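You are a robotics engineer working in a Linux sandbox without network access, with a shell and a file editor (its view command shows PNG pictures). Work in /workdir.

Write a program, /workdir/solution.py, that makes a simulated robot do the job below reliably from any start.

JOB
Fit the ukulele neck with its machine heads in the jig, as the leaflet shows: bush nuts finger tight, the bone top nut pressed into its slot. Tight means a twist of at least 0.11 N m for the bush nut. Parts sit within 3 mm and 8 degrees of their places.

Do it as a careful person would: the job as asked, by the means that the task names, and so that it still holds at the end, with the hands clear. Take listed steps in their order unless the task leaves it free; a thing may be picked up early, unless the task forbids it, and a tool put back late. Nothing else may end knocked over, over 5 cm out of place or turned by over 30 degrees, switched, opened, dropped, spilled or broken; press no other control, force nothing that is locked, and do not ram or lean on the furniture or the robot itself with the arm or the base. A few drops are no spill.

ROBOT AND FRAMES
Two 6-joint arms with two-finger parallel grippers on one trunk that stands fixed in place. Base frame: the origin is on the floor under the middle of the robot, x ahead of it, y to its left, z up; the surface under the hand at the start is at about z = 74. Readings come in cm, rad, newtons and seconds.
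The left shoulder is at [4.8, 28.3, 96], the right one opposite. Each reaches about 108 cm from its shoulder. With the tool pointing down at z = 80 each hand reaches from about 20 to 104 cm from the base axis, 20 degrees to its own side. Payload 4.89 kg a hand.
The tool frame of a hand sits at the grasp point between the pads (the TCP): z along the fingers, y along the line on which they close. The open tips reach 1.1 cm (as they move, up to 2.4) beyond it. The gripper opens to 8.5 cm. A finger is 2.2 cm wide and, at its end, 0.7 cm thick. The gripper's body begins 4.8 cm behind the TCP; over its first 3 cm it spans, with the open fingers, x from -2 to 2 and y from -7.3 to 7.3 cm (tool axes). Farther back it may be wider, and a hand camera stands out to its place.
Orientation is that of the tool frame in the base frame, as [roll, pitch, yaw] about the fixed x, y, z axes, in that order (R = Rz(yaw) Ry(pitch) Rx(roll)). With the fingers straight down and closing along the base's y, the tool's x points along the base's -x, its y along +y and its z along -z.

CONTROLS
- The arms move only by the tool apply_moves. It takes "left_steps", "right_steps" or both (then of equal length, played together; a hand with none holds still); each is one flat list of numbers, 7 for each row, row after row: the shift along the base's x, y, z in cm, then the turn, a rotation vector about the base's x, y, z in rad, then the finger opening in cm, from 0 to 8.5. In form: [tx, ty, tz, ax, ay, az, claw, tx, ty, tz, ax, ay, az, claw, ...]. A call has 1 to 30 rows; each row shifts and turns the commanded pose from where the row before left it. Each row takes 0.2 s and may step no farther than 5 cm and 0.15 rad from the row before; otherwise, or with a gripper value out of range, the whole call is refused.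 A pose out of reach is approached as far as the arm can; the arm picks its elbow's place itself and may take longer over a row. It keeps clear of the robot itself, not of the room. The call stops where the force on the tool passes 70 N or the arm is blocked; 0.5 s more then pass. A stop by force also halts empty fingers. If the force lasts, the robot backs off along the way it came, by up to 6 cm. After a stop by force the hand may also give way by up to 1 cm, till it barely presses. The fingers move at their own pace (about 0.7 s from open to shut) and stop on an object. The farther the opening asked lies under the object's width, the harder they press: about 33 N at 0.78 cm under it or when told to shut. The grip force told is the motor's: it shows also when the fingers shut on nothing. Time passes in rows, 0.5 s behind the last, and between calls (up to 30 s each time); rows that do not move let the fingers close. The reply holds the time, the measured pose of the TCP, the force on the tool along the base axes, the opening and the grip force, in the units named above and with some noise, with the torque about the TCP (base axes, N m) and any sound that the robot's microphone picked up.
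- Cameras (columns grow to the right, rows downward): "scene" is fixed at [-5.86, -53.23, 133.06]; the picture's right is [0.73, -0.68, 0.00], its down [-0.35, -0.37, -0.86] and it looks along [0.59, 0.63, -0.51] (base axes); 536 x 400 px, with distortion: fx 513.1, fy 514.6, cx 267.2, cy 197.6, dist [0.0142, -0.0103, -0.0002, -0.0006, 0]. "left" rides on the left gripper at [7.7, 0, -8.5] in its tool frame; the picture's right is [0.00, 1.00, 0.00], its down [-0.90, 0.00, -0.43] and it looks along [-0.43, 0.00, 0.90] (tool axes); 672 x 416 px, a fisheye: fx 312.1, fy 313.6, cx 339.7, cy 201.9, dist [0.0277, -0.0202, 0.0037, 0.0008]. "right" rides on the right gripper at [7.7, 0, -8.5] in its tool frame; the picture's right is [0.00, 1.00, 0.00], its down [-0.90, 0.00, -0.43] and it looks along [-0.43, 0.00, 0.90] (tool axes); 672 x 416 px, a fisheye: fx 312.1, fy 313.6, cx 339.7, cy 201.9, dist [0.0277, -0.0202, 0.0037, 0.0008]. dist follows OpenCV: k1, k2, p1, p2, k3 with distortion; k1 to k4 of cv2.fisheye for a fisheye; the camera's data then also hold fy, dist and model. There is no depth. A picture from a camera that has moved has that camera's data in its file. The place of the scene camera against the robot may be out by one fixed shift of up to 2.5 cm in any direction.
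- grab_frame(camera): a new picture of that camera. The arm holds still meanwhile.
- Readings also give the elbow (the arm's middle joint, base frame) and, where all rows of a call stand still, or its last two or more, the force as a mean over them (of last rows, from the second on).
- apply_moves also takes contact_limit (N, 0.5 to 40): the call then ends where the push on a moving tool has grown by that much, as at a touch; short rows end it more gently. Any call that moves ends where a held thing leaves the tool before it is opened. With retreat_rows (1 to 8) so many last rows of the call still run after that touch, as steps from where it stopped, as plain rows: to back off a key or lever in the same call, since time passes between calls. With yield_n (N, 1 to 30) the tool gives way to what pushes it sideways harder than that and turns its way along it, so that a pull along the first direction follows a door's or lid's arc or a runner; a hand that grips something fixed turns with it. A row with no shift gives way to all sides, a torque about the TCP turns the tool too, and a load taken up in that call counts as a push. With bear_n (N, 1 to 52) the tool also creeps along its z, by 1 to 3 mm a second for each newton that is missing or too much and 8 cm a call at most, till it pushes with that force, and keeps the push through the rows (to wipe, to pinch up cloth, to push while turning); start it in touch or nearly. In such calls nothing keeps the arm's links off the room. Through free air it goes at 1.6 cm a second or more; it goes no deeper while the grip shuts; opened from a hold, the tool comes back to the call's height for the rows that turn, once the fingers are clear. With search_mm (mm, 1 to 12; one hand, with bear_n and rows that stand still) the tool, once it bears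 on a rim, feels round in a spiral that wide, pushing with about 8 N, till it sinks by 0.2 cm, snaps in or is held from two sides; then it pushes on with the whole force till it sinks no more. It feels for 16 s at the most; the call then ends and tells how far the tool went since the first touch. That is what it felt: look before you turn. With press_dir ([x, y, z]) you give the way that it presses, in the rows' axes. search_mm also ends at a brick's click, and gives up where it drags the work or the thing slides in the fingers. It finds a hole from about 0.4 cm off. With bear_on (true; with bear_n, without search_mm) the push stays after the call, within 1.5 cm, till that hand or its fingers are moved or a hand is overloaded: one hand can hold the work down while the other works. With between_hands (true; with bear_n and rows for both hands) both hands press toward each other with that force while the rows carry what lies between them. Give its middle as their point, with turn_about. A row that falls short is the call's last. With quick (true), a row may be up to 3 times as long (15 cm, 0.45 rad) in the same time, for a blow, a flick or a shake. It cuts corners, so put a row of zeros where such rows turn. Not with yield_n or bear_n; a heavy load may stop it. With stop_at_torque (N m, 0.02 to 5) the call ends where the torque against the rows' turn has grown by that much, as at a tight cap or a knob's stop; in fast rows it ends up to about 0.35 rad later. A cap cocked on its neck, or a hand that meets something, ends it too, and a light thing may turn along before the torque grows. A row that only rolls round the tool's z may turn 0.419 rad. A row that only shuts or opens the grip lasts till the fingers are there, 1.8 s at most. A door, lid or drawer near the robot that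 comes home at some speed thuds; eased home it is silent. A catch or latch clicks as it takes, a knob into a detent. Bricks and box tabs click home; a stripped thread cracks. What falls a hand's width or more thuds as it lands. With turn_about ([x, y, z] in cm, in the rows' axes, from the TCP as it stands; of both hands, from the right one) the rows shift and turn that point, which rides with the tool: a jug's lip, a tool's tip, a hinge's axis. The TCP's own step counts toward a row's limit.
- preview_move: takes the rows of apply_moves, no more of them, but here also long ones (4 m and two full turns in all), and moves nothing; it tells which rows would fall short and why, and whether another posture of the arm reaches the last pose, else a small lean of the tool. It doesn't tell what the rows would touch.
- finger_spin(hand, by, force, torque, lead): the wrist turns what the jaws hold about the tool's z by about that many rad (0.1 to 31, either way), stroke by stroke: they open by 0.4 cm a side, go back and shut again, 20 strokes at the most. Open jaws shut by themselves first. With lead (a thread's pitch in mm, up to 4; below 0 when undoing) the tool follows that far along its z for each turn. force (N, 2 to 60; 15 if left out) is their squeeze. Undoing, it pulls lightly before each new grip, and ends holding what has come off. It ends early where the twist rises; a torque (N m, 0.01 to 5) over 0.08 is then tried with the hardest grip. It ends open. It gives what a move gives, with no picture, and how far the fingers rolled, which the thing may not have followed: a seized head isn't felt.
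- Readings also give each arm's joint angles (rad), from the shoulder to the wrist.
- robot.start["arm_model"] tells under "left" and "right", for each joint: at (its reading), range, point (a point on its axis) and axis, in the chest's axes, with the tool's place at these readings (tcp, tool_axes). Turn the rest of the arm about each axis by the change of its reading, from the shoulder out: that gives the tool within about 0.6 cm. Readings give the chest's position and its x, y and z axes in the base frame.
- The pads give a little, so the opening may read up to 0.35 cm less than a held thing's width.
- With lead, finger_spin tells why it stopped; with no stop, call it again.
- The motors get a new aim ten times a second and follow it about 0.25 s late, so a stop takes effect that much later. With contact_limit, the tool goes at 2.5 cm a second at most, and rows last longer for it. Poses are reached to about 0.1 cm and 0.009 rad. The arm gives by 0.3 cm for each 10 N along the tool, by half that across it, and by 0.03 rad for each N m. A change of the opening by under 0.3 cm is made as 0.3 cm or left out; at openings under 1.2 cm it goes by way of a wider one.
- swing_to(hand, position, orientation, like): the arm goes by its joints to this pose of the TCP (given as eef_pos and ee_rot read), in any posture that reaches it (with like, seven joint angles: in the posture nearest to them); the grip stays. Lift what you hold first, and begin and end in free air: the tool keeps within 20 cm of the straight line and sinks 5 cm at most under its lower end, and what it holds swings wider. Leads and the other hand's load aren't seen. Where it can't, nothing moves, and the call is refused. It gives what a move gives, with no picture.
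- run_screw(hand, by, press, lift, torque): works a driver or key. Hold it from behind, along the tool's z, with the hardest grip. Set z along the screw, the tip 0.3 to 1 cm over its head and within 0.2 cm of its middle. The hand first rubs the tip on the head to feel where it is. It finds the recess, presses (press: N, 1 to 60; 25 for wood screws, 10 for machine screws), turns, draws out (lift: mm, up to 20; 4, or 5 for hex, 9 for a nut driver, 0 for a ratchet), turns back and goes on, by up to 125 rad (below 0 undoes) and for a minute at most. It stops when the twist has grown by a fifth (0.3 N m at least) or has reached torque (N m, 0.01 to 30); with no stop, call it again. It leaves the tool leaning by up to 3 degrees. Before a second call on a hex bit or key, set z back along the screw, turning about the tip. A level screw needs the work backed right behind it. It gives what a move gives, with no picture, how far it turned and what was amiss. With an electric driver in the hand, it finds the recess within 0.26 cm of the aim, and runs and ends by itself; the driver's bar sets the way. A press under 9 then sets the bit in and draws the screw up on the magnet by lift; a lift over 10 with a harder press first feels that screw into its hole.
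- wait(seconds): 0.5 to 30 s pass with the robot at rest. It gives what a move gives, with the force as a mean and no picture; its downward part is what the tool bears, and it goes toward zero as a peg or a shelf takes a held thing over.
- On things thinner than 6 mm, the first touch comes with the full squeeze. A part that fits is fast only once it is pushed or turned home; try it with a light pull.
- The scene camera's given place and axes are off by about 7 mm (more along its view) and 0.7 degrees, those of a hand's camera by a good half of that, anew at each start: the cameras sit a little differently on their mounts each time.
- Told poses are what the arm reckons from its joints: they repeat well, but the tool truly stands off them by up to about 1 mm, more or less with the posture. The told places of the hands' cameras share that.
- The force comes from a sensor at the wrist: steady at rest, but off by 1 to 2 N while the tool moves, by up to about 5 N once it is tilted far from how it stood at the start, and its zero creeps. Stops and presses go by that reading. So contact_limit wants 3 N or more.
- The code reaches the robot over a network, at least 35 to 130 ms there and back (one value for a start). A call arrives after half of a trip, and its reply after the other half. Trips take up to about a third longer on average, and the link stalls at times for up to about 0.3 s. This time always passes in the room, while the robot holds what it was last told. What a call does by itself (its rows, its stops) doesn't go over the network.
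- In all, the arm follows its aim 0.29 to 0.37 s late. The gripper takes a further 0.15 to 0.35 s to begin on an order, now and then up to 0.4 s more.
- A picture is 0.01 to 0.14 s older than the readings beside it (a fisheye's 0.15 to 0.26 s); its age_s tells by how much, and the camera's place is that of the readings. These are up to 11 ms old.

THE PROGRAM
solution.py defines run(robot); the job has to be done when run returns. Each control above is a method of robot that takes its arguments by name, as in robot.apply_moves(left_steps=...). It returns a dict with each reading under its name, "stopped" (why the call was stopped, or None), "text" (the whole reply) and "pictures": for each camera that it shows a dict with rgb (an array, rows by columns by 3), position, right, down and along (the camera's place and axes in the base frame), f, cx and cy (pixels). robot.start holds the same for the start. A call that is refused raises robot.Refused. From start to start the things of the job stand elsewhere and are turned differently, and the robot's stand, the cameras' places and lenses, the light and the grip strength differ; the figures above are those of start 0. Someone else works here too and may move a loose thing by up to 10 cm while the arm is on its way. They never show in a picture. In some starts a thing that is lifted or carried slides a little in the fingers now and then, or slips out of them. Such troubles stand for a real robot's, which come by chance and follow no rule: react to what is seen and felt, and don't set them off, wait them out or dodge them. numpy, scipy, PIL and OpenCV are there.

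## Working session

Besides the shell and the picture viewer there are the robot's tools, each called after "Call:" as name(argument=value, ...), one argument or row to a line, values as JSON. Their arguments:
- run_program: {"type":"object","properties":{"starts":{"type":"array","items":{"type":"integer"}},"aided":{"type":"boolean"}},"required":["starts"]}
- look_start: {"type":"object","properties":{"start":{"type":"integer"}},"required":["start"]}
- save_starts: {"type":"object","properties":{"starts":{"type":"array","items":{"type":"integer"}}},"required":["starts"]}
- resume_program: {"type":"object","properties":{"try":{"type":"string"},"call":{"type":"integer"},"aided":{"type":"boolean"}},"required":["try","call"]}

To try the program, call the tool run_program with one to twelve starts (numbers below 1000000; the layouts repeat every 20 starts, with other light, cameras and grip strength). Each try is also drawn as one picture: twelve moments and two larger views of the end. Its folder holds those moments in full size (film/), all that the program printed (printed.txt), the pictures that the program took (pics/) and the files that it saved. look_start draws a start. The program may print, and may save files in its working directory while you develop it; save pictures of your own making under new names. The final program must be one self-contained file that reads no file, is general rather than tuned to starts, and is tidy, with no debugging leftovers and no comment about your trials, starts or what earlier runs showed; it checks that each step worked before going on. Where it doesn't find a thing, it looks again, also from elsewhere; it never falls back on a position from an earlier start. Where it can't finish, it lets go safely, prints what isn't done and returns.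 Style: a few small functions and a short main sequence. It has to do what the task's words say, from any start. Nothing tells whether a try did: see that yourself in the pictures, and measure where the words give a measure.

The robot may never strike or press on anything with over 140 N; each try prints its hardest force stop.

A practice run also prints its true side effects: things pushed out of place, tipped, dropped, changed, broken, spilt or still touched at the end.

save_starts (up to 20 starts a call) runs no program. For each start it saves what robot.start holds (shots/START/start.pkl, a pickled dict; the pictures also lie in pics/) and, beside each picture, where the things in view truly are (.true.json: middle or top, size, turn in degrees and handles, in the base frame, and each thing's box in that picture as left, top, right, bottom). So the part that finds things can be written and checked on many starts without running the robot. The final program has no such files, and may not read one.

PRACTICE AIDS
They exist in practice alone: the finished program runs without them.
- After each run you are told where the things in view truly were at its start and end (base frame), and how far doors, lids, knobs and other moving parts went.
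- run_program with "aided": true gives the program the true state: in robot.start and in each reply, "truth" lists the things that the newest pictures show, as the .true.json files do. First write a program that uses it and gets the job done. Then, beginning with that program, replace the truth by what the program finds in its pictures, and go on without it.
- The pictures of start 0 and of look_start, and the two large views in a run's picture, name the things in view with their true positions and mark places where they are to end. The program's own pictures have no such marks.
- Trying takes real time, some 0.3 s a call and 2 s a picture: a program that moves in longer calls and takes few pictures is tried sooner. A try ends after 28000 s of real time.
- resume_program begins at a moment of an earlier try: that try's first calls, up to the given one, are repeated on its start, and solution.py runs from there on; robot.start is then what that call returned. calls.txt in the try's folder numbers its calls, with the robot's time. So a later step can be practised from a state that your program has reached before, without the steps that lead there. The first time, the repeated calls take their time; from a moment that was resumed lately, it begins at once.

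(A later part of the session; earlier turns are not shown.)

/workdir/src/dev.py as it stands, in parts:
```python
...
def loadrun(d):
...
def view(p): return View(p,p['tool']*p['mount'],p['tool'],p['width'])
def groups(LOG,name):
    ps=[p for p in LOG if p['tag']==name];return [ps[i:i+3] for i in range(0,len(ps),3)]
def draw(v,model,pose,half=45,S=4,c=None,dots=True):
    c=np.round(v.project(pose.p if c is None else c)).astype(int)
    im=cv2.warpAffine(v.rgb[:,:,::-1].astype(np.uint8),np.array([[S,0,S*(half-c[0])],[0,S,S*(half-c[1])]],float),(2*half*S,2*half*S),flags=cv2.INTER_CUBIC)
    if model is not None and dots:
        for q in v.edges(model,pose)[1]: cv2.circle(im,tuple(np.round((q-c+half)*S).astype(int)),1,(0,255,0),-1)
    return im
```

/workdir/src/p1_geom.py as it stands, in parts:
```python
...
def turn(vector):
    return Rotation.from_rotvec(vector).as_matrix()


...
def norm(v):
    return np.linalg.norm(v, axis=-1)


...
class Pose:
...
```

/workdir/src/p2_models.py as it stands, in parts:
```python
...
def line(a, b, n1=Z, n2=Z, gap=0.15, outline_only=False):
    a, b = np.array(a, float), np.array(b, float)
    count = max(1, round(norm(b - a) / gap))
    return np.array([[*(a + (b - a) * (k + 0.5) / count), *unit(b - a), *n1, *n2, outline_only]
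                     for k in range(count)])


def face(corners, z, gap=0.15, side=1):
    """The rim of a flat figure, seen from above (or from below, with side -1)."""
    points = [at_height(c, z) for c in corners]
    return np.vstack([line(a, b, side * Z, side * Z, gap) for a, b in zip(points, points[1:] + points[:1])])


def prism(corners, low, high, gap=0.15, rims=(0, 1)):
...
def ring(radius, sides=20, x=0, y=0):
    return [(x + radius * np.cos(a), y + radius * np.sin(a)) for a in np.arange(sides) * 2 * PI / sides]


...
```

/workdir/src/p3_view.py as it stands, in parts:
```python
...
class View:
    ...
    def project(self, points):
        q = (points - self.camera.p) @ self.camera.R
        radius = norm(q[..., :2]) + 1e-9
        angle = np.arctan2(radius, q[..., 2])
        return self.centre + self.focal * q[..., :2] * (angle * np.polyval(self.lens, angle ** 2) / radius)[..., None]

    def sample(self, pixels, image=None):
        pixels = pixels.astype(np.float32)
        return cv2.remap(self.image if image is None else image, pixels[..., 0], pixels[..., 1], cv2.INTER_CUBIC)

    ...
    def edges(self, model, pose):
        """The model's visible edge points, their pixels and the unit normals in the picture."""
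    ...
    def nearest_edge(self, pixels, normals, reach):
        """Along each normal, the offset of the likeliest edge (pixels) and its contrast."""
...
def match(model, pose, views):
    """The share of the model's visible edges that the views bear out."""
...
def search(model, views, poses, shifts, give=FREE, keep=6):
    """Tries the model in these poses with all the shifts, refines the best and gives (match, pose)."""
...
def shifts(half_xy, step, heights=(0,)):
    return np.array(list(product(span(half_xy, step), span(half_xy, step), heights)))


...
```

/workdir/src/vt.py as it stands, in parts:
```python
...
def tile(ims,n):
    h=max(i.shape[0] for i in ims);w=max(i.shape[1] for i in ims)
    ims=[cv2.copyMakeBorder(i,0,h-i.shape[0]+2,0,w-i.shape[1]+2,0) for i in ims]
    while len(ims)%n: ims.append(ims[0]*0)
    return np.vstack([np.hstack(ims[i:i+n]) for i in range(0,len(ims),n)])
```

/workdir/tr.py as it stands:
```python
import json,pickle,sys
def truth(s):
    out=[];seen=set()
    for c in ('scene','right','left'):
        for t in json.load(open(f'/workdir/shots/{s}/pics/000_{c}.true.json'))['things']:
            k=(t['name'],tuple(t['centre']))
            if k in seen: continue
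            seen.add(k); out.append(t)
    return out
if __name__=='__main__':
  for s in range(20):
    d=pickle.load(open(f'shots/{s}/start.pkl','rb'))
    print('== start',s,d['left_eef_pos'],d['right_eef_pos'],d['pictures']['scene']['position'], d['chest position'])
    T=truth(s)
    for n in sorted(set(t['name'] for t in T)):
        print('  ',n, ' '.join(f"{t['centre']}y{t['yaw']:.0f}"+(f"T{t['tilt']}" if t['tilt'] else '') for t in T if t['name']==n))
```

```bash
cd /workdir && cat vt.py | head -80; ls v; python3 tr.py | grep -v -e 'label' -e leaflet | cut -c1-260 | head -150
```

```text
import json,cv2,numpy as np,glob,pickle
def load(path):
    d=json.load(open(path.replace('.png','.json')))
    d={k:(np.array(v,float) if isinstance(v,list) else v) for k,v in d.items()}
    d['rgb']=cv2.imread(path)[:,:,::-1].copy(); return d
def axes(p): return np.array([p['right'],p['down'],p['along']])
def project(p,P):
    q=(np.asarray(P,float)-p['position'])@axes(p).T
    if p['model']=='fisheye':
        r=np.hypot(q[...,0],q[...,1])+1e-9; t=np.arctan2(r,q[...,2]); k=p['dist']; t2=t*t
        s=t*(1+t2*(k[0]+t2*(k[1]+t2*(k[2]+t2*k[3]))))/r
        return np.stack([p['cx']+p['f']*q[...,0]*s,p['cy']+p['fy']*q[...,1]*s],-1)
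    x=q[...,0]/q[...,2];y=q[...,1]/q[...,2];k=p['dist'];r2=x*x+y*y;s=1+k[0]*r2+k[1]*r2*r2
    return np.stack([p['cx']+p['f']*(x*s+2*k[2]*x*y+k[3]*(r2+2*x*x)),p['cy']+p['fy']*(y*s+k[2]*(r2+2*y*y)+2*k[3]*x*y)],-1)
def ray(p,uv):
    uv=np.asarray(uv,float);x=(uv[...,0]-p['cx'])/p['f'];y=(uv[...,1]-p['cy'])/p['fy'];rd=np.hypot(x,y)+1e-9;t=rd.copy();k=p['dist']
    for _ in range(8):
        t2=t*t;t=rd/(1+t2*(k[0]+t2*(k[1]+t2*(k[2]+t2*k[3]))))
    return np.stack([x/rd*np.sin(t),y/rd*np.sin(t),np.cos(t)],-1)@axes(p)
def onplane(p,uv,z):
    d=ray(p,uv);return p['position']+d*((z-p['position'][2])/d[...,2])[...,None]
def plane(p,O,U,V,hu,hv,res=.02,grid=1,lab=True):
    """image right = U, image up = V"""
    u=np.arange(-hu,hu,res);v=np.arange(hv,-hv,-res)
    P=np.array(O,float)+u[None,:,None]*np.array(U,float)+v[:,None,None]*np.array(V,float)
    m=project(p,P).astype(np.float32)
    im=cv2.remap(p['rgb'][:,:,::-1],m[...,0],m[...,1],cv2.INTER_CUBIC).copy()
    if grid:
        o=im.copy()
        for a in np.arange(-int(hu/grid)*grid,hu,grid):
            x=int(round((a+hu)/res));cv2.line(o,(x,0),(x,im.shape[0]),(255,255,0),1)
            if lab: cv2.putText(im,f'{a+np.dot(O,U):.1f}',(x+1,10),0,.35,(0,0,255),1)
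        for a in np.arange(-int(hv/grid)*grid,hv,grid):
            y=int(round((hv-a)/res));cv2.line(o,(0,y),(im.shape[1],y),(255,255,0),1)
            if lab: cv2.putText(im,f'{a+np.dot(O,V):.1f}',(0,y-1),0,.35,(0,0,255),1)
        im=cv2.addWeighted(im,.75,o,.25,0)
    return im
def top(p,x,y,z,hx,hy,res=.02,grid=1): return plane(p,[x,y,z],[0,-1,0],[1,0,0],hy,hx,res,grid)
def tile(ims,n):
    h=max(i.shape[0] for i in ims);w=max(i.shape[1] for i in ims)
    ims=[cv2.copyMakeBorder(i,0,h-i.shape[0]+2,0,w-i.shape[1]+2,0) for i in ims]
    while len(ims)%n: ims.append(ims[0]*0)
    return np.vstack([np.hstack(ims[i:i+n]) for i in range(0,len(ims),n)])
a.png
b.png
c.png
cal.pkl
m_head13.png
m_nut3.png
m_sher2.png
mount.pkl
sc_a.png
sc_b.png
== start 0 [63.35, 23.46, 99.22] [54.18, -26.82, 105.18] [ -5.86 -53.23 133.06] [0.01, 0.0, 96.02]
   bone top nut [57.0, -30.0, 74.5]y-153
   bush nut [34.4, -1.8, 74.4]y-151 [35.4, 2.8, 74.4]y-4 [48.7, 11.0, 74.4]y-80 [52.0, -4.2, 74.9]y-76T38
   bush washer [53.3, -7.5, 75.7]y-90 [53.3, -11.7, 75.7]y-90 [53.3, -15.9, 75.7]y-90 [53.3, -20.1, 75.7]y-90
   machine head [60.1, 23.0, 76.3]y54 [52.2, 16.6, 76.3]y-58 [50.1, 26.0, 76.3]y55 [49.7, 0.7, 76.3]y-60
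   ukulele neck [41.0, -5.2, 76.7]y-90
== start 1 [57.71, 15.75, 98.21] [65.63, -31.75, 107.51] [ 36.74 -32.15 167.61] [0.0, 0.01, 96.0]
   bone top nut [41.2, -27.8, 74.5]y59
   bush nut [46.9, -0.3, 74.4]y164 [52.9, -30.9, 74.4]y-162 [53.6, -1.3, 74.4]y-118 [54.2, -24.2, 75.2]y1
   bush washer [53.3, -7.5, 75.7]y-90 [53.3, -11.7, 75.8]y-90T12 [53.2, -16.2, 75.7]y-93 [53.3, -20.1, 75.7]y-90
   machine head [47.8, 8.9, 76.3]y26 [39.4, 17.8, 76.3]y38 [62.7, 23.8, 76.3]y-55 [49.0, 18.5, 76.3]y30
   ukulele neck [54.3, -13.5, 76.7]y-7T13
== start 2 [60.98, 37.18, 99.79] [61.84, -26.65, 100.37] [ 22.42 -73.69 103.97] [-0.01, 0.01, 95.99]
   bone top nut [43.9, -25.5, 74.5]y-86
   bush nut [52.9, 34.9, 74.4]y61 [53.7, -20.4, 75.2]y-16 [57.1, -6.3, 74.4]y-19 [49.4, -23.8, 74.8]y-179T90
   bush washer [53.3, -2.5, 75.7]y-90 [53.3, -6.7, 75.7]y-90 [53.3, -10.9, 75.7]y-90 [53.3, -15.1, 75.7]y-90
   machine head [50.0, 27.2, 76.3]y11 [56.2, 25.4, 76.3]y176 [49.4, 11.5, 76.3]y96 [53.6, 5.9, 76.3]y-102
   ukulele neck [39.1, -2.4, 76.7]y-86
== start 3 [63.91, 19.58, 108.94] [65.93, -33.18, 105.72] [ 12.69 -60.99 132.78] [0.01, 0.01, 96.01]
   back plate [67.0, -43.0, 74.8]y-90
   bone top nut [40.0, 3.1, 74.5]y12
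   bush nut [52.0, -10.7, 74.8]y-85T30 [62.4, -23.5, 74.4]y-167 [61.7, 2.4, 74.4]y-44 [50.1, -24.3, 74.4]y161
   bush washer [58.3, -2.5, 75.7]y-90 [58.3, -6.7, 75.7]y-90 [58.3, -10.9, 75.7]y-90 [58.3, -15.1, 75.7]y-90
   machine head [52.1, 26.8, 76.3]y-169 [62.1, 22.5, 76.3]y-161 [53.5, 6.2, 76.3]y-163 [60.4, 8.8, 76.3]y138
   ukulele neck [45.9, 1.3, 76.7]y-90
== start 4 [58.47, 26.35, 101.43] [65.48, -23.27, 107.07] [ 38.26 -70.84 113.61] [-0.0, -0.01, 96.0]
   bone top nut [67.0, -22.0, 74.6]y151
   bush nut [44.5, 2.8, 74.4]y-85 [62.3, 10.1, 74.4]y-7 [60.4, 17.6, 74.4]y71 [59.6, -19.7, 74.4]y-177
   bush washer [61.6, 4.5, 75.7]y-88 [61.8, 0.3, 75.7]y-88 [61.9, -3.9, 75.7]y-88 [62.1, -8.1, 75.7]y-88
   machine head [64.6, 28.7, 76.3]y-73 [59.6, 22.6, 76.3]y63 [48.3, 30.4, 76.3]y51 [55.6, 33.8, 76.3]y-45
   ukulele neck [51.0, 4.8, 76.7]y-90
== start 5 [63.05, 35.09, 106.37] [58.43, -14.82, 103.62] [  7.12 -47.06 132.44] [-0.02, -0.0, 96.0]
   bone top nut [62.9, -12.5, 74.5]y175
   bush nut [52.0, 4.2, 74.4]y-36 [61.2, 15.5, 74.4]y-149 [61.8, 0.3, 74.4]y82 [39.3, 8.1, 74.4]y141
   bush washer [58.1, -2.0, 75.7]y-91 [58.0, -6.2, 75.7]y-91 [58.0, -10.4, 75.7]y-91 [57.9, -14.6, 75.7]y-91
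   machine head [49.3, 29.5, 76.3]y-15 [55.5, 21.6, 76.3]y-94 [55.2, 12.9, 76.3]y-89 [57.7, 5.5, 76.3]y-73
   ukulele neck [45.8, 0.5, 76.7]y-90
== start 6 [66.98, 21.8, 102.93] [57.07, -27.38, 99.95] [ 27.55 -77.83 110.89] [-0.0, -0.02, 96.0]
   bone top nut [56.3, -18.6, 74.5]y-172
   bush nut [45.1, -20.4, 74.4]y162 [70.1, -29.2, 74.4]y-19 [59.8, -29.8, 74.4]y32 [63.5, -3.9, 74.4]y49
   bush washer [63.3, -7.5, 75.7]y-90 [63.3, -11.7, 75.7]y-90 [63.3, -15.9, 75.7]y-90 [63.3, -20.1, 75.7]y-90
   fittings board [61.5, -16.5, 74.8]y-90
   machine head [61.7, 14.0, 76.3]y-171 [62.4, 25.3, 76.3]y-164 [62.5, 4.8, 76.3]y94 [60.9, 0.1, 76.3]y-93
   ukulele neck [51.5, 6.7, 76.7]y93T3
== start 7 [59.79, 20.35, 101.08] [54.38, -25.65, 109.09] [ 14.04 -55.63 140.75] [-0.0, 0.0, 95.98]
   bone top nut [52.6, -16.0, 75.3]y76T25
   bush nut [58.8, 0.9, 74.4]y20 [64.9, -29.9, 74.4]y-68 [62.0, -10.5, 74.4]y74 [59.7, -2.8, 74.4]y167
   bush washer [58.3, -7.5, 75.7]y-90 [58.3, -11.7, 75.7]y-90 [58.3, -15.9, 75.7]y-90 [58.3, -20.1, 75.7]y-90
   machine head [69.3, 22.4, 76.3]y-103 [50.4, 19.9, 76.3]y-139 [53.9, 0.9, 76.3]y-17 [60.1, 6.7, 76.3]y179
   ukulele neck [46.0, -5.2, 76.7]y-90
== start 8 [55.11, 10.28, 107.85] [50.61, -38.42, 102.34] [ 25.14  53.25 144.02] [0.01, -0.01, 95.99]
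   bone top nut [52.5, -34.6, 74.5]y14
   bush nut [48.8, -33.8, 74.4]y0 [64.1, -35.7, 74.4]y-82 [40.8, -7.7, 74.4]y-30 [55.9, -6.3, 74.4]y-22
   bush washer [58.3, -12.5, 75.7]y-90 [58.3, -16.7, 75.7]y-90 [58.3, -20.9, 75.7]y-90 [58.3, -25.1, 75.7]y-90
   fittings board [56.5, -21.5, 74.8]y-90
   machine head [60.9, 17.7, 76.3]y-89 [55.9, 26.4, 76.3]y71 [58.5, 10.3, 76.3]y-85 [59.2, 1.1, 76.3]y66
   new board [57.5, -55.0, 75.2]y-90
   ukulele neck [47.3, -8.1, 76.7]y-89
== start 9 [60.43, 31.51, 102.86] [69.05, -34.95, 102.09] [  5.37 -62.01 139.33] [-0.01, -0.01, 96.01]
   back plate [67.0, -38.0, 74.8]y-90
   bone top nut [53.1, -13.9, 75.3]y-95
   bush nut [61.8, 1.5, 74.4]y-52 [59.9, 18.1, 74.4]y-145 [52.2, -17.0, 74.9]y-77T41 [62.1, -13.5, 74.4]y-39
   bush washer [58.3, 2.5, 75.7]y-90 [58.3, -1.7, 75.7]y-90 [58.3, -5.9, 75.7]y-90 [58.3, -10.1, 75.7]y-90
   machine head [63.4, 31.3, 76.3]y-96 [53.6, 16.0, 76.3]y-125 [52.6, 30.4, 76.3]y166 [56.7, 9.7, 76.3]y-94
   ukulele neck [44.4, 4.9, 76.7]y-86
== start 10 [64.21, 23.88, 99.54] [65.79, -40.09, 102.76] [ 11.64 -67.19 133.18] [0.01, -0.01, 96.01]
   bone top nut [47.7, -6.4, 74.5]y-179
   bush nut [57.1, 0.2, 74.4]y-153 [56.4, 8.8, 74.4]y-132 [52.6, -2.6, 74.4]y12 [50.0, -13.0, 75.2]y-119
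   bush washer [53.9, -8.6, 75.7]y-87 [54.1, -12.8, 75.7]y-87 [54.3, -17.0, 75.7]y-87 [54.5, -21.1, 75.7]y-87
   machine head [38.8, 18.6, 76.3]y-139 [52.4, 15.3, 76.3]y-113 [52.5, 24.9, 76.3]y-156 [50.7, 5.6, 76.3]y172
   ukulele neck [40.4, -9.4, 76.7]y-87
== start 11 [59.57, 18.89, 98.37] [54.4, -32.05, 101.22] [ 11.7   20.77 155.19] [0.0, -0.01, 96.01]
   bone top nut [49.3, -30.7, 75.3]y-4
   bush nut [61.1, 16.7, 74.4]y51 [56.3, 17.0, 74.4]y-130 [56.9, -20.2, 74.4]y151 [57.2, -3.6, 74.4]y-152
   bush washer [52.3, -13.4, 75.7]y-94 [52.0, -17.6, 75.7]y-94 [51.7, -21.8, 75.7]y-94 [51.5, -26.0, 75.7]y-94
   machine head [49.4, 18.6, 76.3]y-89 [49.5, 4.1, 76.3]y-112 [56.7, 7.0, 76.3]y3 [50.5, -2.0, 76.3]y-95
   ukulele neck [42.5, -29.2, 76.8]y-111T5
== start 12 [63.68, 19.56, 104.91] [52.83, -18.65, 108.99] [ 46.95  69.68 140.38] [-0.01, 0.02, 95.99]
   bone top nut [61.7, -17.7, 74.3]y18T90
   bush nut [54.5, 2.5, 75.2]y-90 [59.6, 6.3, 74.4]y7 [61.7, -6.3, 74.4]y63 [52.1, -17.1, 74.8]y45T32
   bush washer [58.3, 2.5, 75.7]y-90 [58.3, -1.7, 75.7]y-90 [58.3, -5.9, 75.7]y-90T1 [58.3, -10.1, 75.7]y-90T7
   machine head [63.3, 33.9, 76.3]y-117 [59.6, 18.5, 76.3]y157 [48.4, 29.6, 76.3]y52 [57.0, 11.6, 76.3]y-71
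   ukulele neck [59.9, -7.2, 76.8]y-160T2
== start 13 [50.76, 23.59, 105.13] [59.25, -22.33, 101.98] [ 27.68  67.62 136.84] [-0.01, 0.01, 96.01]
   bone top nut [65.6, -14.4, 75.2]y-87T22
   bush nut [59.5, 6.6, 74.4]y112 [66.8, 10.3, 74.4]y-94 [67.2, -18.0, 74.4]y57 [60.2, -18.9, 74.8]y12T34
   bush washer [63.3, 2.5, 75.7]y-90 [63.3, -1.7, 75.7]y-90 [63.3, -5.9, 75.7]y-90 [63.3, -10.1, 75.7]y-90
   fittings board [61.5, -6.5, 74.8]y-90
   machine head [66.5, 32.5, 76.3]y151 [59.0, 17.6, 76.3]y-12 [49.0, 28.1, 76.3]y141 [60.5, 11.2, 76.3]y-89
   new board [62.5, -40.0, 75.2]y-90
   ukulele neck [48.9, 1.4, 76.7]y-86
== start 14 [57.21, 18.17, 100.13] [54.33, -31.08, 99.62] [  4.88 -58.4  133.59] [-0.02, 0.01, 96.01]
   bone top nut [65.7, -24.1, 75.0]y-150T16
   bush nut [45.3, 3.3, 74.4]y-91 [45.0, -5.6, 74.4]y143 [67.4, 5.8, 74.4]y-59
   bush washer [63.3, -2.5, 75.7]y-90 [63.3, -6.7, 75.7]y-90 [63.3, -10.9, 75.7]y-90 [63.3, -15.1, 75.7]y-90
   fittings board [61.5, -11.5, 74.8]y-90
   machine head [63.8, 21.8, 76.3]y-53 [61.2, 12.3, 76.3]y-176 [51.0, 30.3, 76.3]y47 [62.9, 4.0, 76.3]y-179
   new board [62.5, -45.0, 75.2]y-90
   ukulele neck [55.0, -20.3, 76.5]y-92T13
== start 15 [64.58, 34.77, 108.53] [60.46, -23.41, 104.76] [ 29.51  18.58 171.7 ] [-0.01, -0.0, 96.0]
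   bone top nut [64.2, -15.1, 74.5]y-5
   bush nut [64.8, -8.9, 75.2]y135 [55.8, -15.9, 74.4]y110 [67.4, -5.2, 74.4]y56 [56.9, -10.7, 74.4]y165
   bush washer [63.3, 7.5, 75.7]y-90 [63.3, 3.3, 75.7]y-90 [63.3, -0.9, 75.7]y-90 [63.3, -5.1, 75.7]y-90
   machine head [51.7, 29.9, 76.3]y-65 [63.8, 43.4, 76.3]y-15 [60.3, 26.4, 76.3]y115 [60.2, 15.0, 76.3]y-104
   new board [62.5, -35.0, 75.2]y-90
   ukulele neck [49.9, -8.2, 76.8]y97T1
== start 16 [52.37, 20.07, 108.52] [61.68, -35.74, 103.47] [ 20.05 -71.76 138.01] [-0.0, 0.01, 95.99]
   back plate [62.0, -43.0, 74.8]y-90
   bone top nut [48.7, -19.1, 75.3]y123
   bush nut [57.2, -21.6, 74.4]y87 [54.6, 29.0, 74.4]y-14 [53.1, 3.9, 74.4]y141 [34.9, -7.8, 74.4]y-69
   bush washer [53.3, -2.5, 75.7]y-90 [53.3, -6.7, 75.7]y-90 [53.3, -10.9, 75.7]y-90 [53.3, -15.1, 75.7]y-90
   machine head [54.8, 8.7, 76.3]y-108 [39.2, 28.3, 76.3]y157 [50.5, 15.3, 76.3]y46 [56.9, 19.8, 76.3]y-175
   new board [52.5, -45.0, 75.2]y-90
   ukulele neck [41.0, -0.2, 76.7]y-90
== start 17 [62.61, 17.41, 102.04] [62.07, -30.91, 103.85] [ 23.69   5.86 174.37] [-0.01, 0.03, 96.0]
   back plate [62.0, -43.0, 74.8]y-90
   bone top nut [50.7, -24.6, 74.3]y117T90
   bush nut [56.7, -21.4, 74.4]y45 [57.2, -0.5, 74.4]y135 [57.4, -14.6, 74.4]y-116 [41.0, -22.1, 74.4]y24
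   bush washer [53.3, -2.5, 75.8]y-90T18 [53.3, -6.7, 75.7]y-90T1 [53.3, -10.9, 75.7]y-90 [53.3, -15.1, 75.7]y-90
   machine head [48.7, 12.8, 76.3]y-105 [41.9, 30.1, 76.3]y-72 [50.5, 18.8, 76.3]y55 [51.6, 7.1, 76.3]y-84
   ukulele neck [54.3, -4.9, 76.8]y170T2
== start 18 [61.32, 32.41, 106.16] [66.09, -28.73, 99.94] [ 21.28 -57.04 136.72] [0.0, 0.01, 96.0]
   back plate [72.0, -43.0, 74.8]y-90
   bone top nut [52.5, -24.4, 74.5]y94
   bush nut [62.9, 4.1, 74.4]y-108 [44.8, -3.6, 74.4]y-119 [58.3, -16.6, 75.2]y15 [67.1, -22.4, 74.4]y-152
   bush washer [63.3, -2.5, 75.7]y-90 [63.3, -6.7, 75.7]y-90 [63.3, -10.9, 75.7]y-90 [63.3, -15.1, 75.7]y-90
   machine head [60.1, 19.8, 76.3]y-159 [60.8, 30.2, 76.3]y136 [71.6, 28.5, 76.3]y-7 [61.8, 10.0, 76.3]y-99
   ukulele neck [51.7, -1.4, 76.7]y-92
== start 19 [61.58, 15.99, 99.72] [65.73, -41.62, 106.85] [ 27.36 -48.71 160.76] [-0.01, 0.01, 95.99]
   bone top nut [53.8, -8.0, 75.3]y117
   bush nut [38.2, 5.1, 74.4]y-118 [62.4, -4.0, 74.4]y79 [60.1, 0.3, 74.4]y-131 [59.2, -26.7, 75.2]y-155
   bush washer [58.3, -7.5, 75.7]y-90 [58.3, -11.7, 75.7]y-90 [58.3, -15.9, 75.7]y-90 [58.3, -20.1, 75.7]y-90
   machine head [49.9, 27.7, 76.3]y-2 [61.9, 23.2, 76.3]y21 [54.7, 19.1, 76.3]y11 [54.9, 5.4, 76.3]y-26
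   ukulele neck [46.5, -1.3, 76.7]y-91
```

View /workdir/start0/pics/000_scene.png

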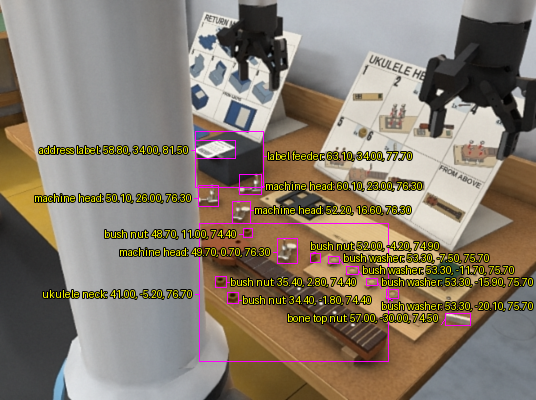

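```bash
cd /workdir && cat > src/t4.py <<'E'
from dev import *
for d in sorted(glob.glob('runs/006*'))[:4]:
    LOG,TR=loadrun(d)
    ps=[p for p in LOG if p['tag']=='survey']
    cv2.imwrite('v/sv_%s.png'%d.split('start')[1],tile([p['rgb'][:,:,::-1] for p in ps],2))
    print(d,[p['tag'][:6] for p in LOG][::3])
E
cd /workdir && cp vt.py src/vt.py && python3 src/t4.py
```

```text
runs/006_start0 ['survey', 'survey', 'survey', 'jig', 'jig', 'bush n', 'bush n', 'machin', 'machin', 'machin', 'jig', 'jig', 'bone t', 'bush w', 'bush n', 'bush n', 'machin', 'ukulel', 'ukulel']
runs/006_start1 ['survey', 'survey', 'survey', 'jig', 'jig', 'machin', 'machin', 'machin', 'machin', 'jig', 'jig', 'bush n', 'bone t', 'bush n', 'bush w', 'bush w', 'bush n', 'bush n', 'ukulel', 'ukulel']
runs/006_start12 ['survey', 'survey', 'survey', 'jig', 'jig', 'machin', 'machin', 'machin', 'bone t', 'bush n', 'bush w', 'bush n', 'bush n', 'bush w', 'bush n', 'machin', 'ukulel', 'ukulel']
runs/006_start2 ['survey', 'survey', 'survey', 'jig', 'jig', 'machin', 'machin', 'machin', 'bush n', 'jig', 'jig', 'bone t', 'bush n', 'bush n', 'bush n', 'bush w', 'machin', 'ukulel', 'ukulel']
```

View /workdir/v/sv_12.png

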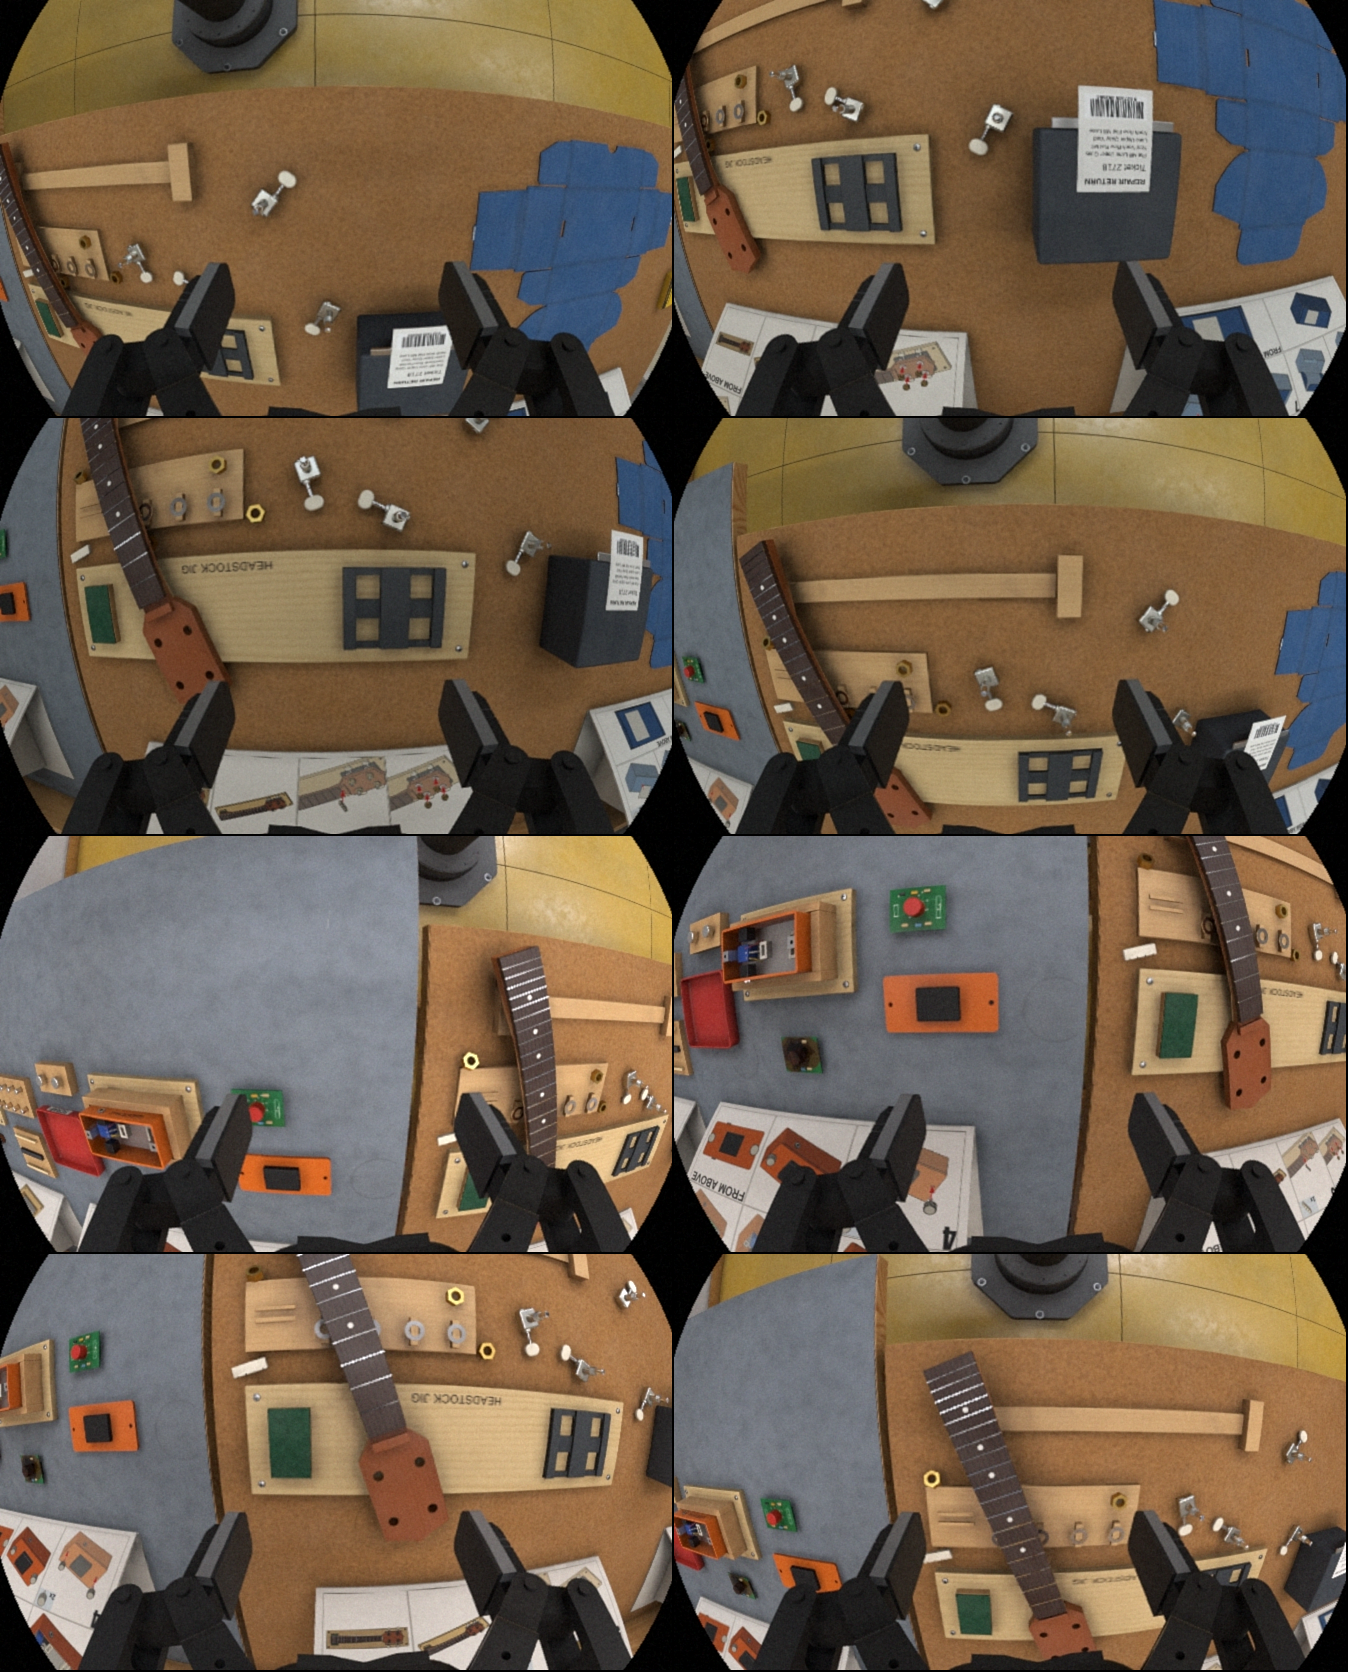

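View /workdir/v/m_head13.png

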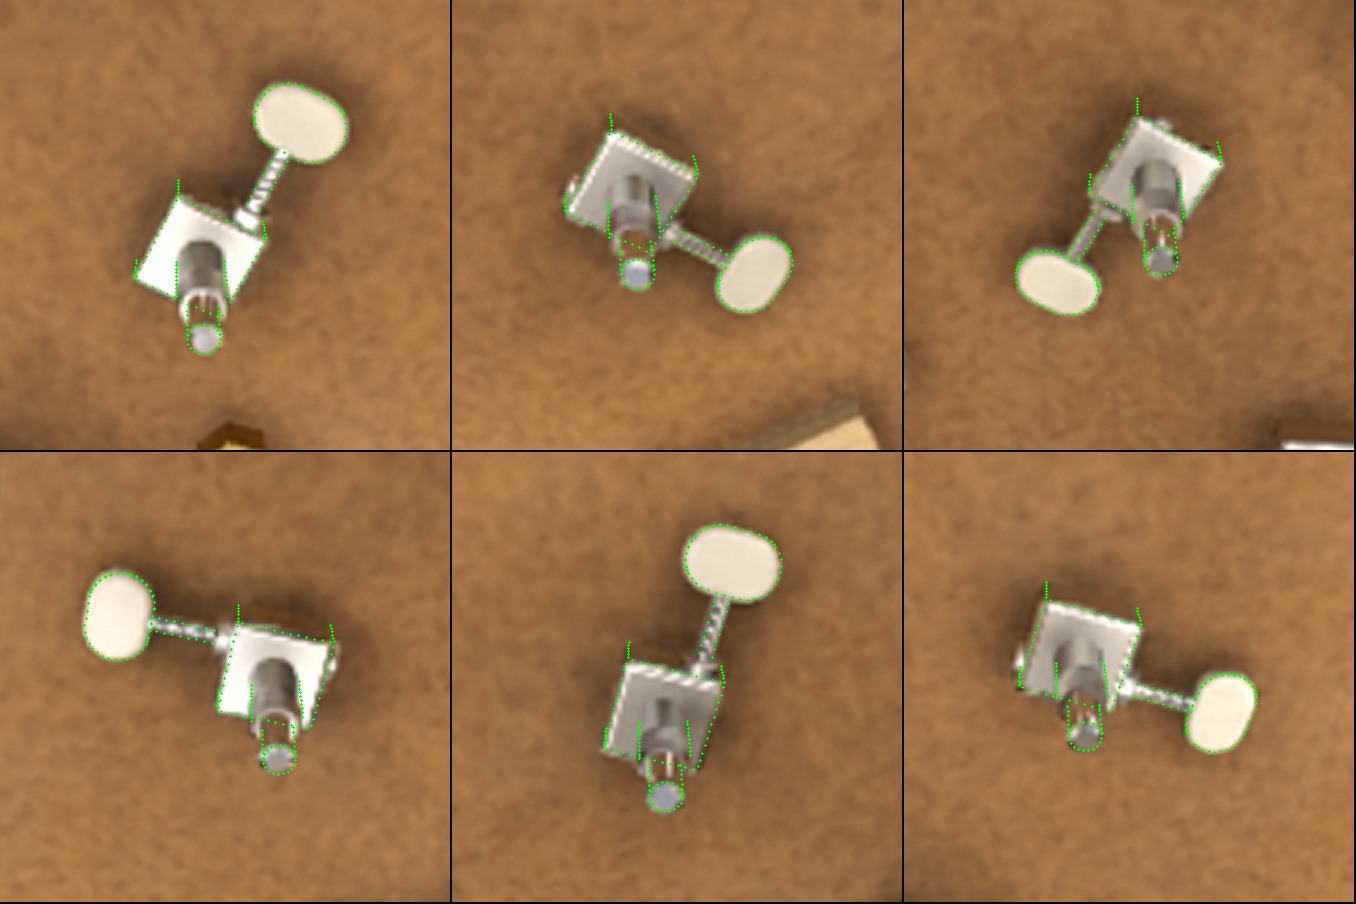

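```bash
cd /workdir && cat >> src/dev.py <<'E'
def flat(v,pose,x0,x1,y0,y1,z=0,res=.02,grid=1):
    xs=np.arange(x0,x1,res);ys=np.arange(y1,y0,-res);P=pose(np.stack([*np.meshgrid(xs,ys),np.full((len(ys),len(xs)),z)],-1))
    im=v.sample(v.project(P),np.ascontiguousarray(v.rgb[:,:,::-1]).astype(np.uint8))
    if grid:
        o=im.copy()
        for a in np.arange(np.ceil(x0),x1,grid): k=int(round((a-x0)/res));cv2.line(o,(k,0),(k,9999),(255,255,0),1);cv2.putText(im,'%g'%a,(k+1,10),0,.35,(0,0,255),1)
        for a in np.arange(np.ceil(y0),y1,grid): k=int(round((y1-a)/res));cv2.line(o,(0,k),(9999,k),(255,255,0),1);cv2.putText(im,'%g'%a,(0,k-1),0,.35,(0,0,255),1)
        im=cv2.addWeighted(im,.8,o,.2,0)
    return im
E
cat > src/t4.py <<'E'
from dev import *
LOG,TR=loadrun('runs/006_start0')
G=groups(LOG,'ukulele neck')
P=Pose([41,9.6,76.8],turn(-PI/2*Z))
ims=[flat(view(p),P,-7,10,-4.5,4.5,0,.026) for p in G[1]]
J=Pose([64,9.6,75.2],turn(-PI/2*Z))
ims+=[flat(view(p),J,-8,9,-4.5,4.5,0.35,.026) for p in [p for p in LOG if p['tag']=='jig'][:3]]
cv2.imwrite('v/a.png',tile(ims,2))
E
python3 src/t4.py
```

```text
(no output)
```

View /workdir/v/a.png

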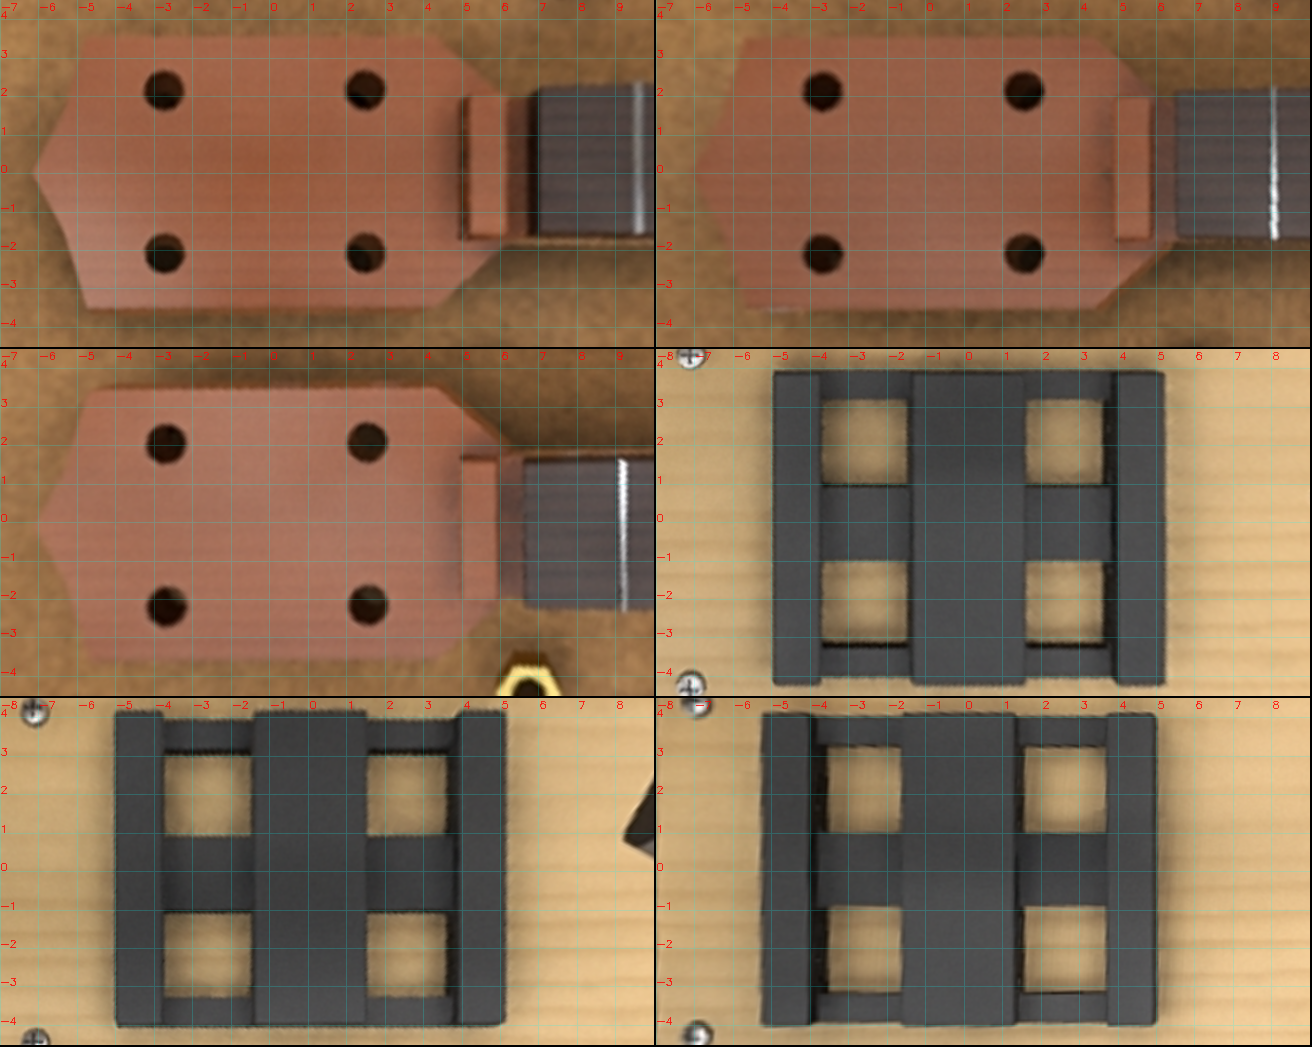

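```bash
cd /workdir && cat >> src/dev.py <<'E'
def fitdims(f,D,S,cols=range(6),iters=4):
    D=np.array(D,float)
    for it in range(iters):
        A=[];b=[];m=f(D);dm=[]
        for e in np.eye(len(D)):
            for h in(1e-4,-1e-4):
                m2=f(D+h*e)
                if m2.shape==m.shape: dm.append((m2[:,:3]-m[:,:3])/h);break
        for s in S:
            V,P=s;s[1]=P=fit(m,P,V,reaches=(3,2));JD=[];JP=[];o=[];W=P(m[:,:3])
            for v in V:
                pts,px,n,l=v.edges(m,P)
                if not len(pts): continue
                idx=[np.argmin(norm(W-p)) for p in pts];off,c=v.nearest_edge(px,n,2.5);w=np.sqrt(l*c**2/(c**2+9)/(1+(off/.7)**2))
                sl=((v.project(pts[:,None]+.01*np.eye(3))-px[:,None])*n[:,None]).sum(-1)*100
                JP.append(np.hstack([sl,np.cross(pts-P.p,sl)])*w[:,None]);JD.append(np.array([((d[idx]@P.R.T)*sl).sum(1) for d in dm]).T*w[:,None]);o.append(off*w)
            JP,JD,o=map(np.concatenate,(JP,JD,o));JP=JP[:,list(cols)]
            K=lambda B:B-JP@np.linalg.lstsq(JP,B,rcond=1e-4)[0];A.append(K(JD));b.append(K(o))
        D=D+np.linalg.lstsq(np.vstack(A+[np.eye(len(D))*10]),np.r_[np.concatenate(b),np.zeros(len(D))],rcond=None)[0]
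    print('D',D,np.array([match(f(D),P,V) for V,P in S]));return D
E
cat > src/t4.py <<'E'
from dev import *
def both(half): return half+[(x,-y) for x,y in half[::-1] if y]
def neck(D):
    tip,x1,w,x2,x3,w3,r,a,b,rw,rh,fx,fw,fh,ex,ew,px,py=D
    out=[(x3,w3),(x2,w),(x1,w),(tip,0),(x1,-w),(x2,-w),(x3,-w3)]
    E=[line((*p,0),(*q,0),gap=.253) for p,q in zip(out,out[1:])]+[face(ring(r,20,*c),0) for c in box(px,py)]
    E+=[face(box((b-a)/2,rw,(a+b)/2),rh,.253),face([(fx,-fw),(ex,-ew),(ex,ew),(fx,fw)],fh,.253)]
    return np.vstack(E)
def outline(m): m[:,12]=1;return m
def jig(D):
    px,py,hx,hy,lo,hi,ox,oy=D;E=[]
    for c in box(px,py):
        w=prism(box(hx,hy,*c)[::-1],0,lo);w=w[abs(w[:,5])<.5];high=(abs(w[:,4])>.5)&(w[:,2]>.1);w[high,2]=hi;E.append(w)
    w=prism(box(ox,oy),0,hi,.253);w=w[abs(w[:,5])<.5];E.append(w[abs(abs(w[:,0])-2.6)>1.2])
    return outline(np.vstack(E))
DN=[-6.1,-4.7,3.5,4.5,6,2.1,.52,5.2,6.1,1.8,.65,6.75,1.85,1,35.6,2.35,2.6,2.1];DJ=[2.6,2.1,1.11,1.13,.33,.69,5,4]
SN=[];SJ=[]
for d in sorted(glob.glob('runs/006*')):
    LOG,TR=loadrun(d);g=[p for p in LOG if p['tag']=='ukulele neck'];t=g[0]['thing'];R=turn(np.radians(t['yaw'])*Z);V=[view(p) for p in g]
    q,P=search(neck(DN),V,[Pose(t['centre'],R@turn(a*Y))*Pose((-14.8,0,0)) for a in(-.23,0,.23)],shifts(.4,.1,(-.2,0,.2)));print(t['centre'],t['yaw'],q,P,P((14.8,0,0)));SN.append([V,P])
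    lf=[t for t in TR.values() if t['name']=='address label'][0]['centre']
    for side in('left','right'):
        V=[view(p) for p in LOG if p['tag']=='jig' and p['side']==side]
        if V: q,P=search(jig(DJ),V,[Pose([lf[0]+5.25,lf[1]-24.35,75.2],turn(-PI/2*Z))],shifts(.4,.1));print(side,q,P);SJ.append([V,P])
DN=fitdims(neck,DN,SN);DJ=fitdims(jig,DJ,SJ)
cv2.imwrite('v/a.png',tile([draw(v,neck(DN),SN[0][1],200,1) for v in SN[0][0]],3))
V,P=SN[0]
cv2.imwrite('v/b.png',tile([flat(v,P,5,37,-3,3,DN[13],.024) for v in V[:3]],1))
E
python3 src/t4.py
```

```text
[41.0, -5.2, 76.7] -90.0 0.5260512793523087 <[41.    9.69 76.87] yaw -90.0 tilt 0.2> [40.986 -5.111 76.826]
left 0.738603518284398 <[63.98  9.59 75.2 ] yaw -89.9 tilt 0.2>
right 0.7361110418449299 <[63.99  9.58 75.2 ] yaw -89.8 tilt 0.1>
[54.3, -13.5, 76.7] -7.0 0.49632598388104127 <[ 39.56 -11.69  76.58] yaw -7.1 tilt 10.8> [ 54.243 -13.515  76.531]
left 0.7430740104574876 <[63.94  9.61 75.2 ] yaw -89.8 tilt 0.1>
right 0.7473592554427653 <[64.04  9.61 75.17] yaw -90.0 tilt 0.1>
[59.9, -7.2, 76.8] -160.0 0.5248982370794951 <[73.89 -2.11 76.53] yaw -160.0 tilt 1.6> [59.992 -7.172 76.937]
left 0.7219501126011799 <[69.04 19.6  75.25] yaw -89.9 tilt 0.2>
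[39.1, -2.4, 76.7] -86.0 0.5000219929853013 <[38.2  12.32 76.77] yaw -86.2 tilt 0.3> [39.186 -2.447 76.718]
left 0.7958906691655286 <[64.02 14.54 75.2 ] yaw -90.0 tilt 0.1>
right 0.6428880761945389 <[64.02 14.51 75.21] yaw -90.1 tilt 0.2>
D [-5.944 -4.547  3.507  4.408  5.991  2.091  0.491  5.043  5.932  1.757  0.616  6.596  1.804  0.946 35.652  2.333  2.602  2.1  ] [0.617 0.661 0.627 0.618]
D [2.597 2.097 1.147 1.139 0.327 0.707 4.984 3.982] [0.788 0.775 0.805 0.801 0.778 0.826 0.708]
```

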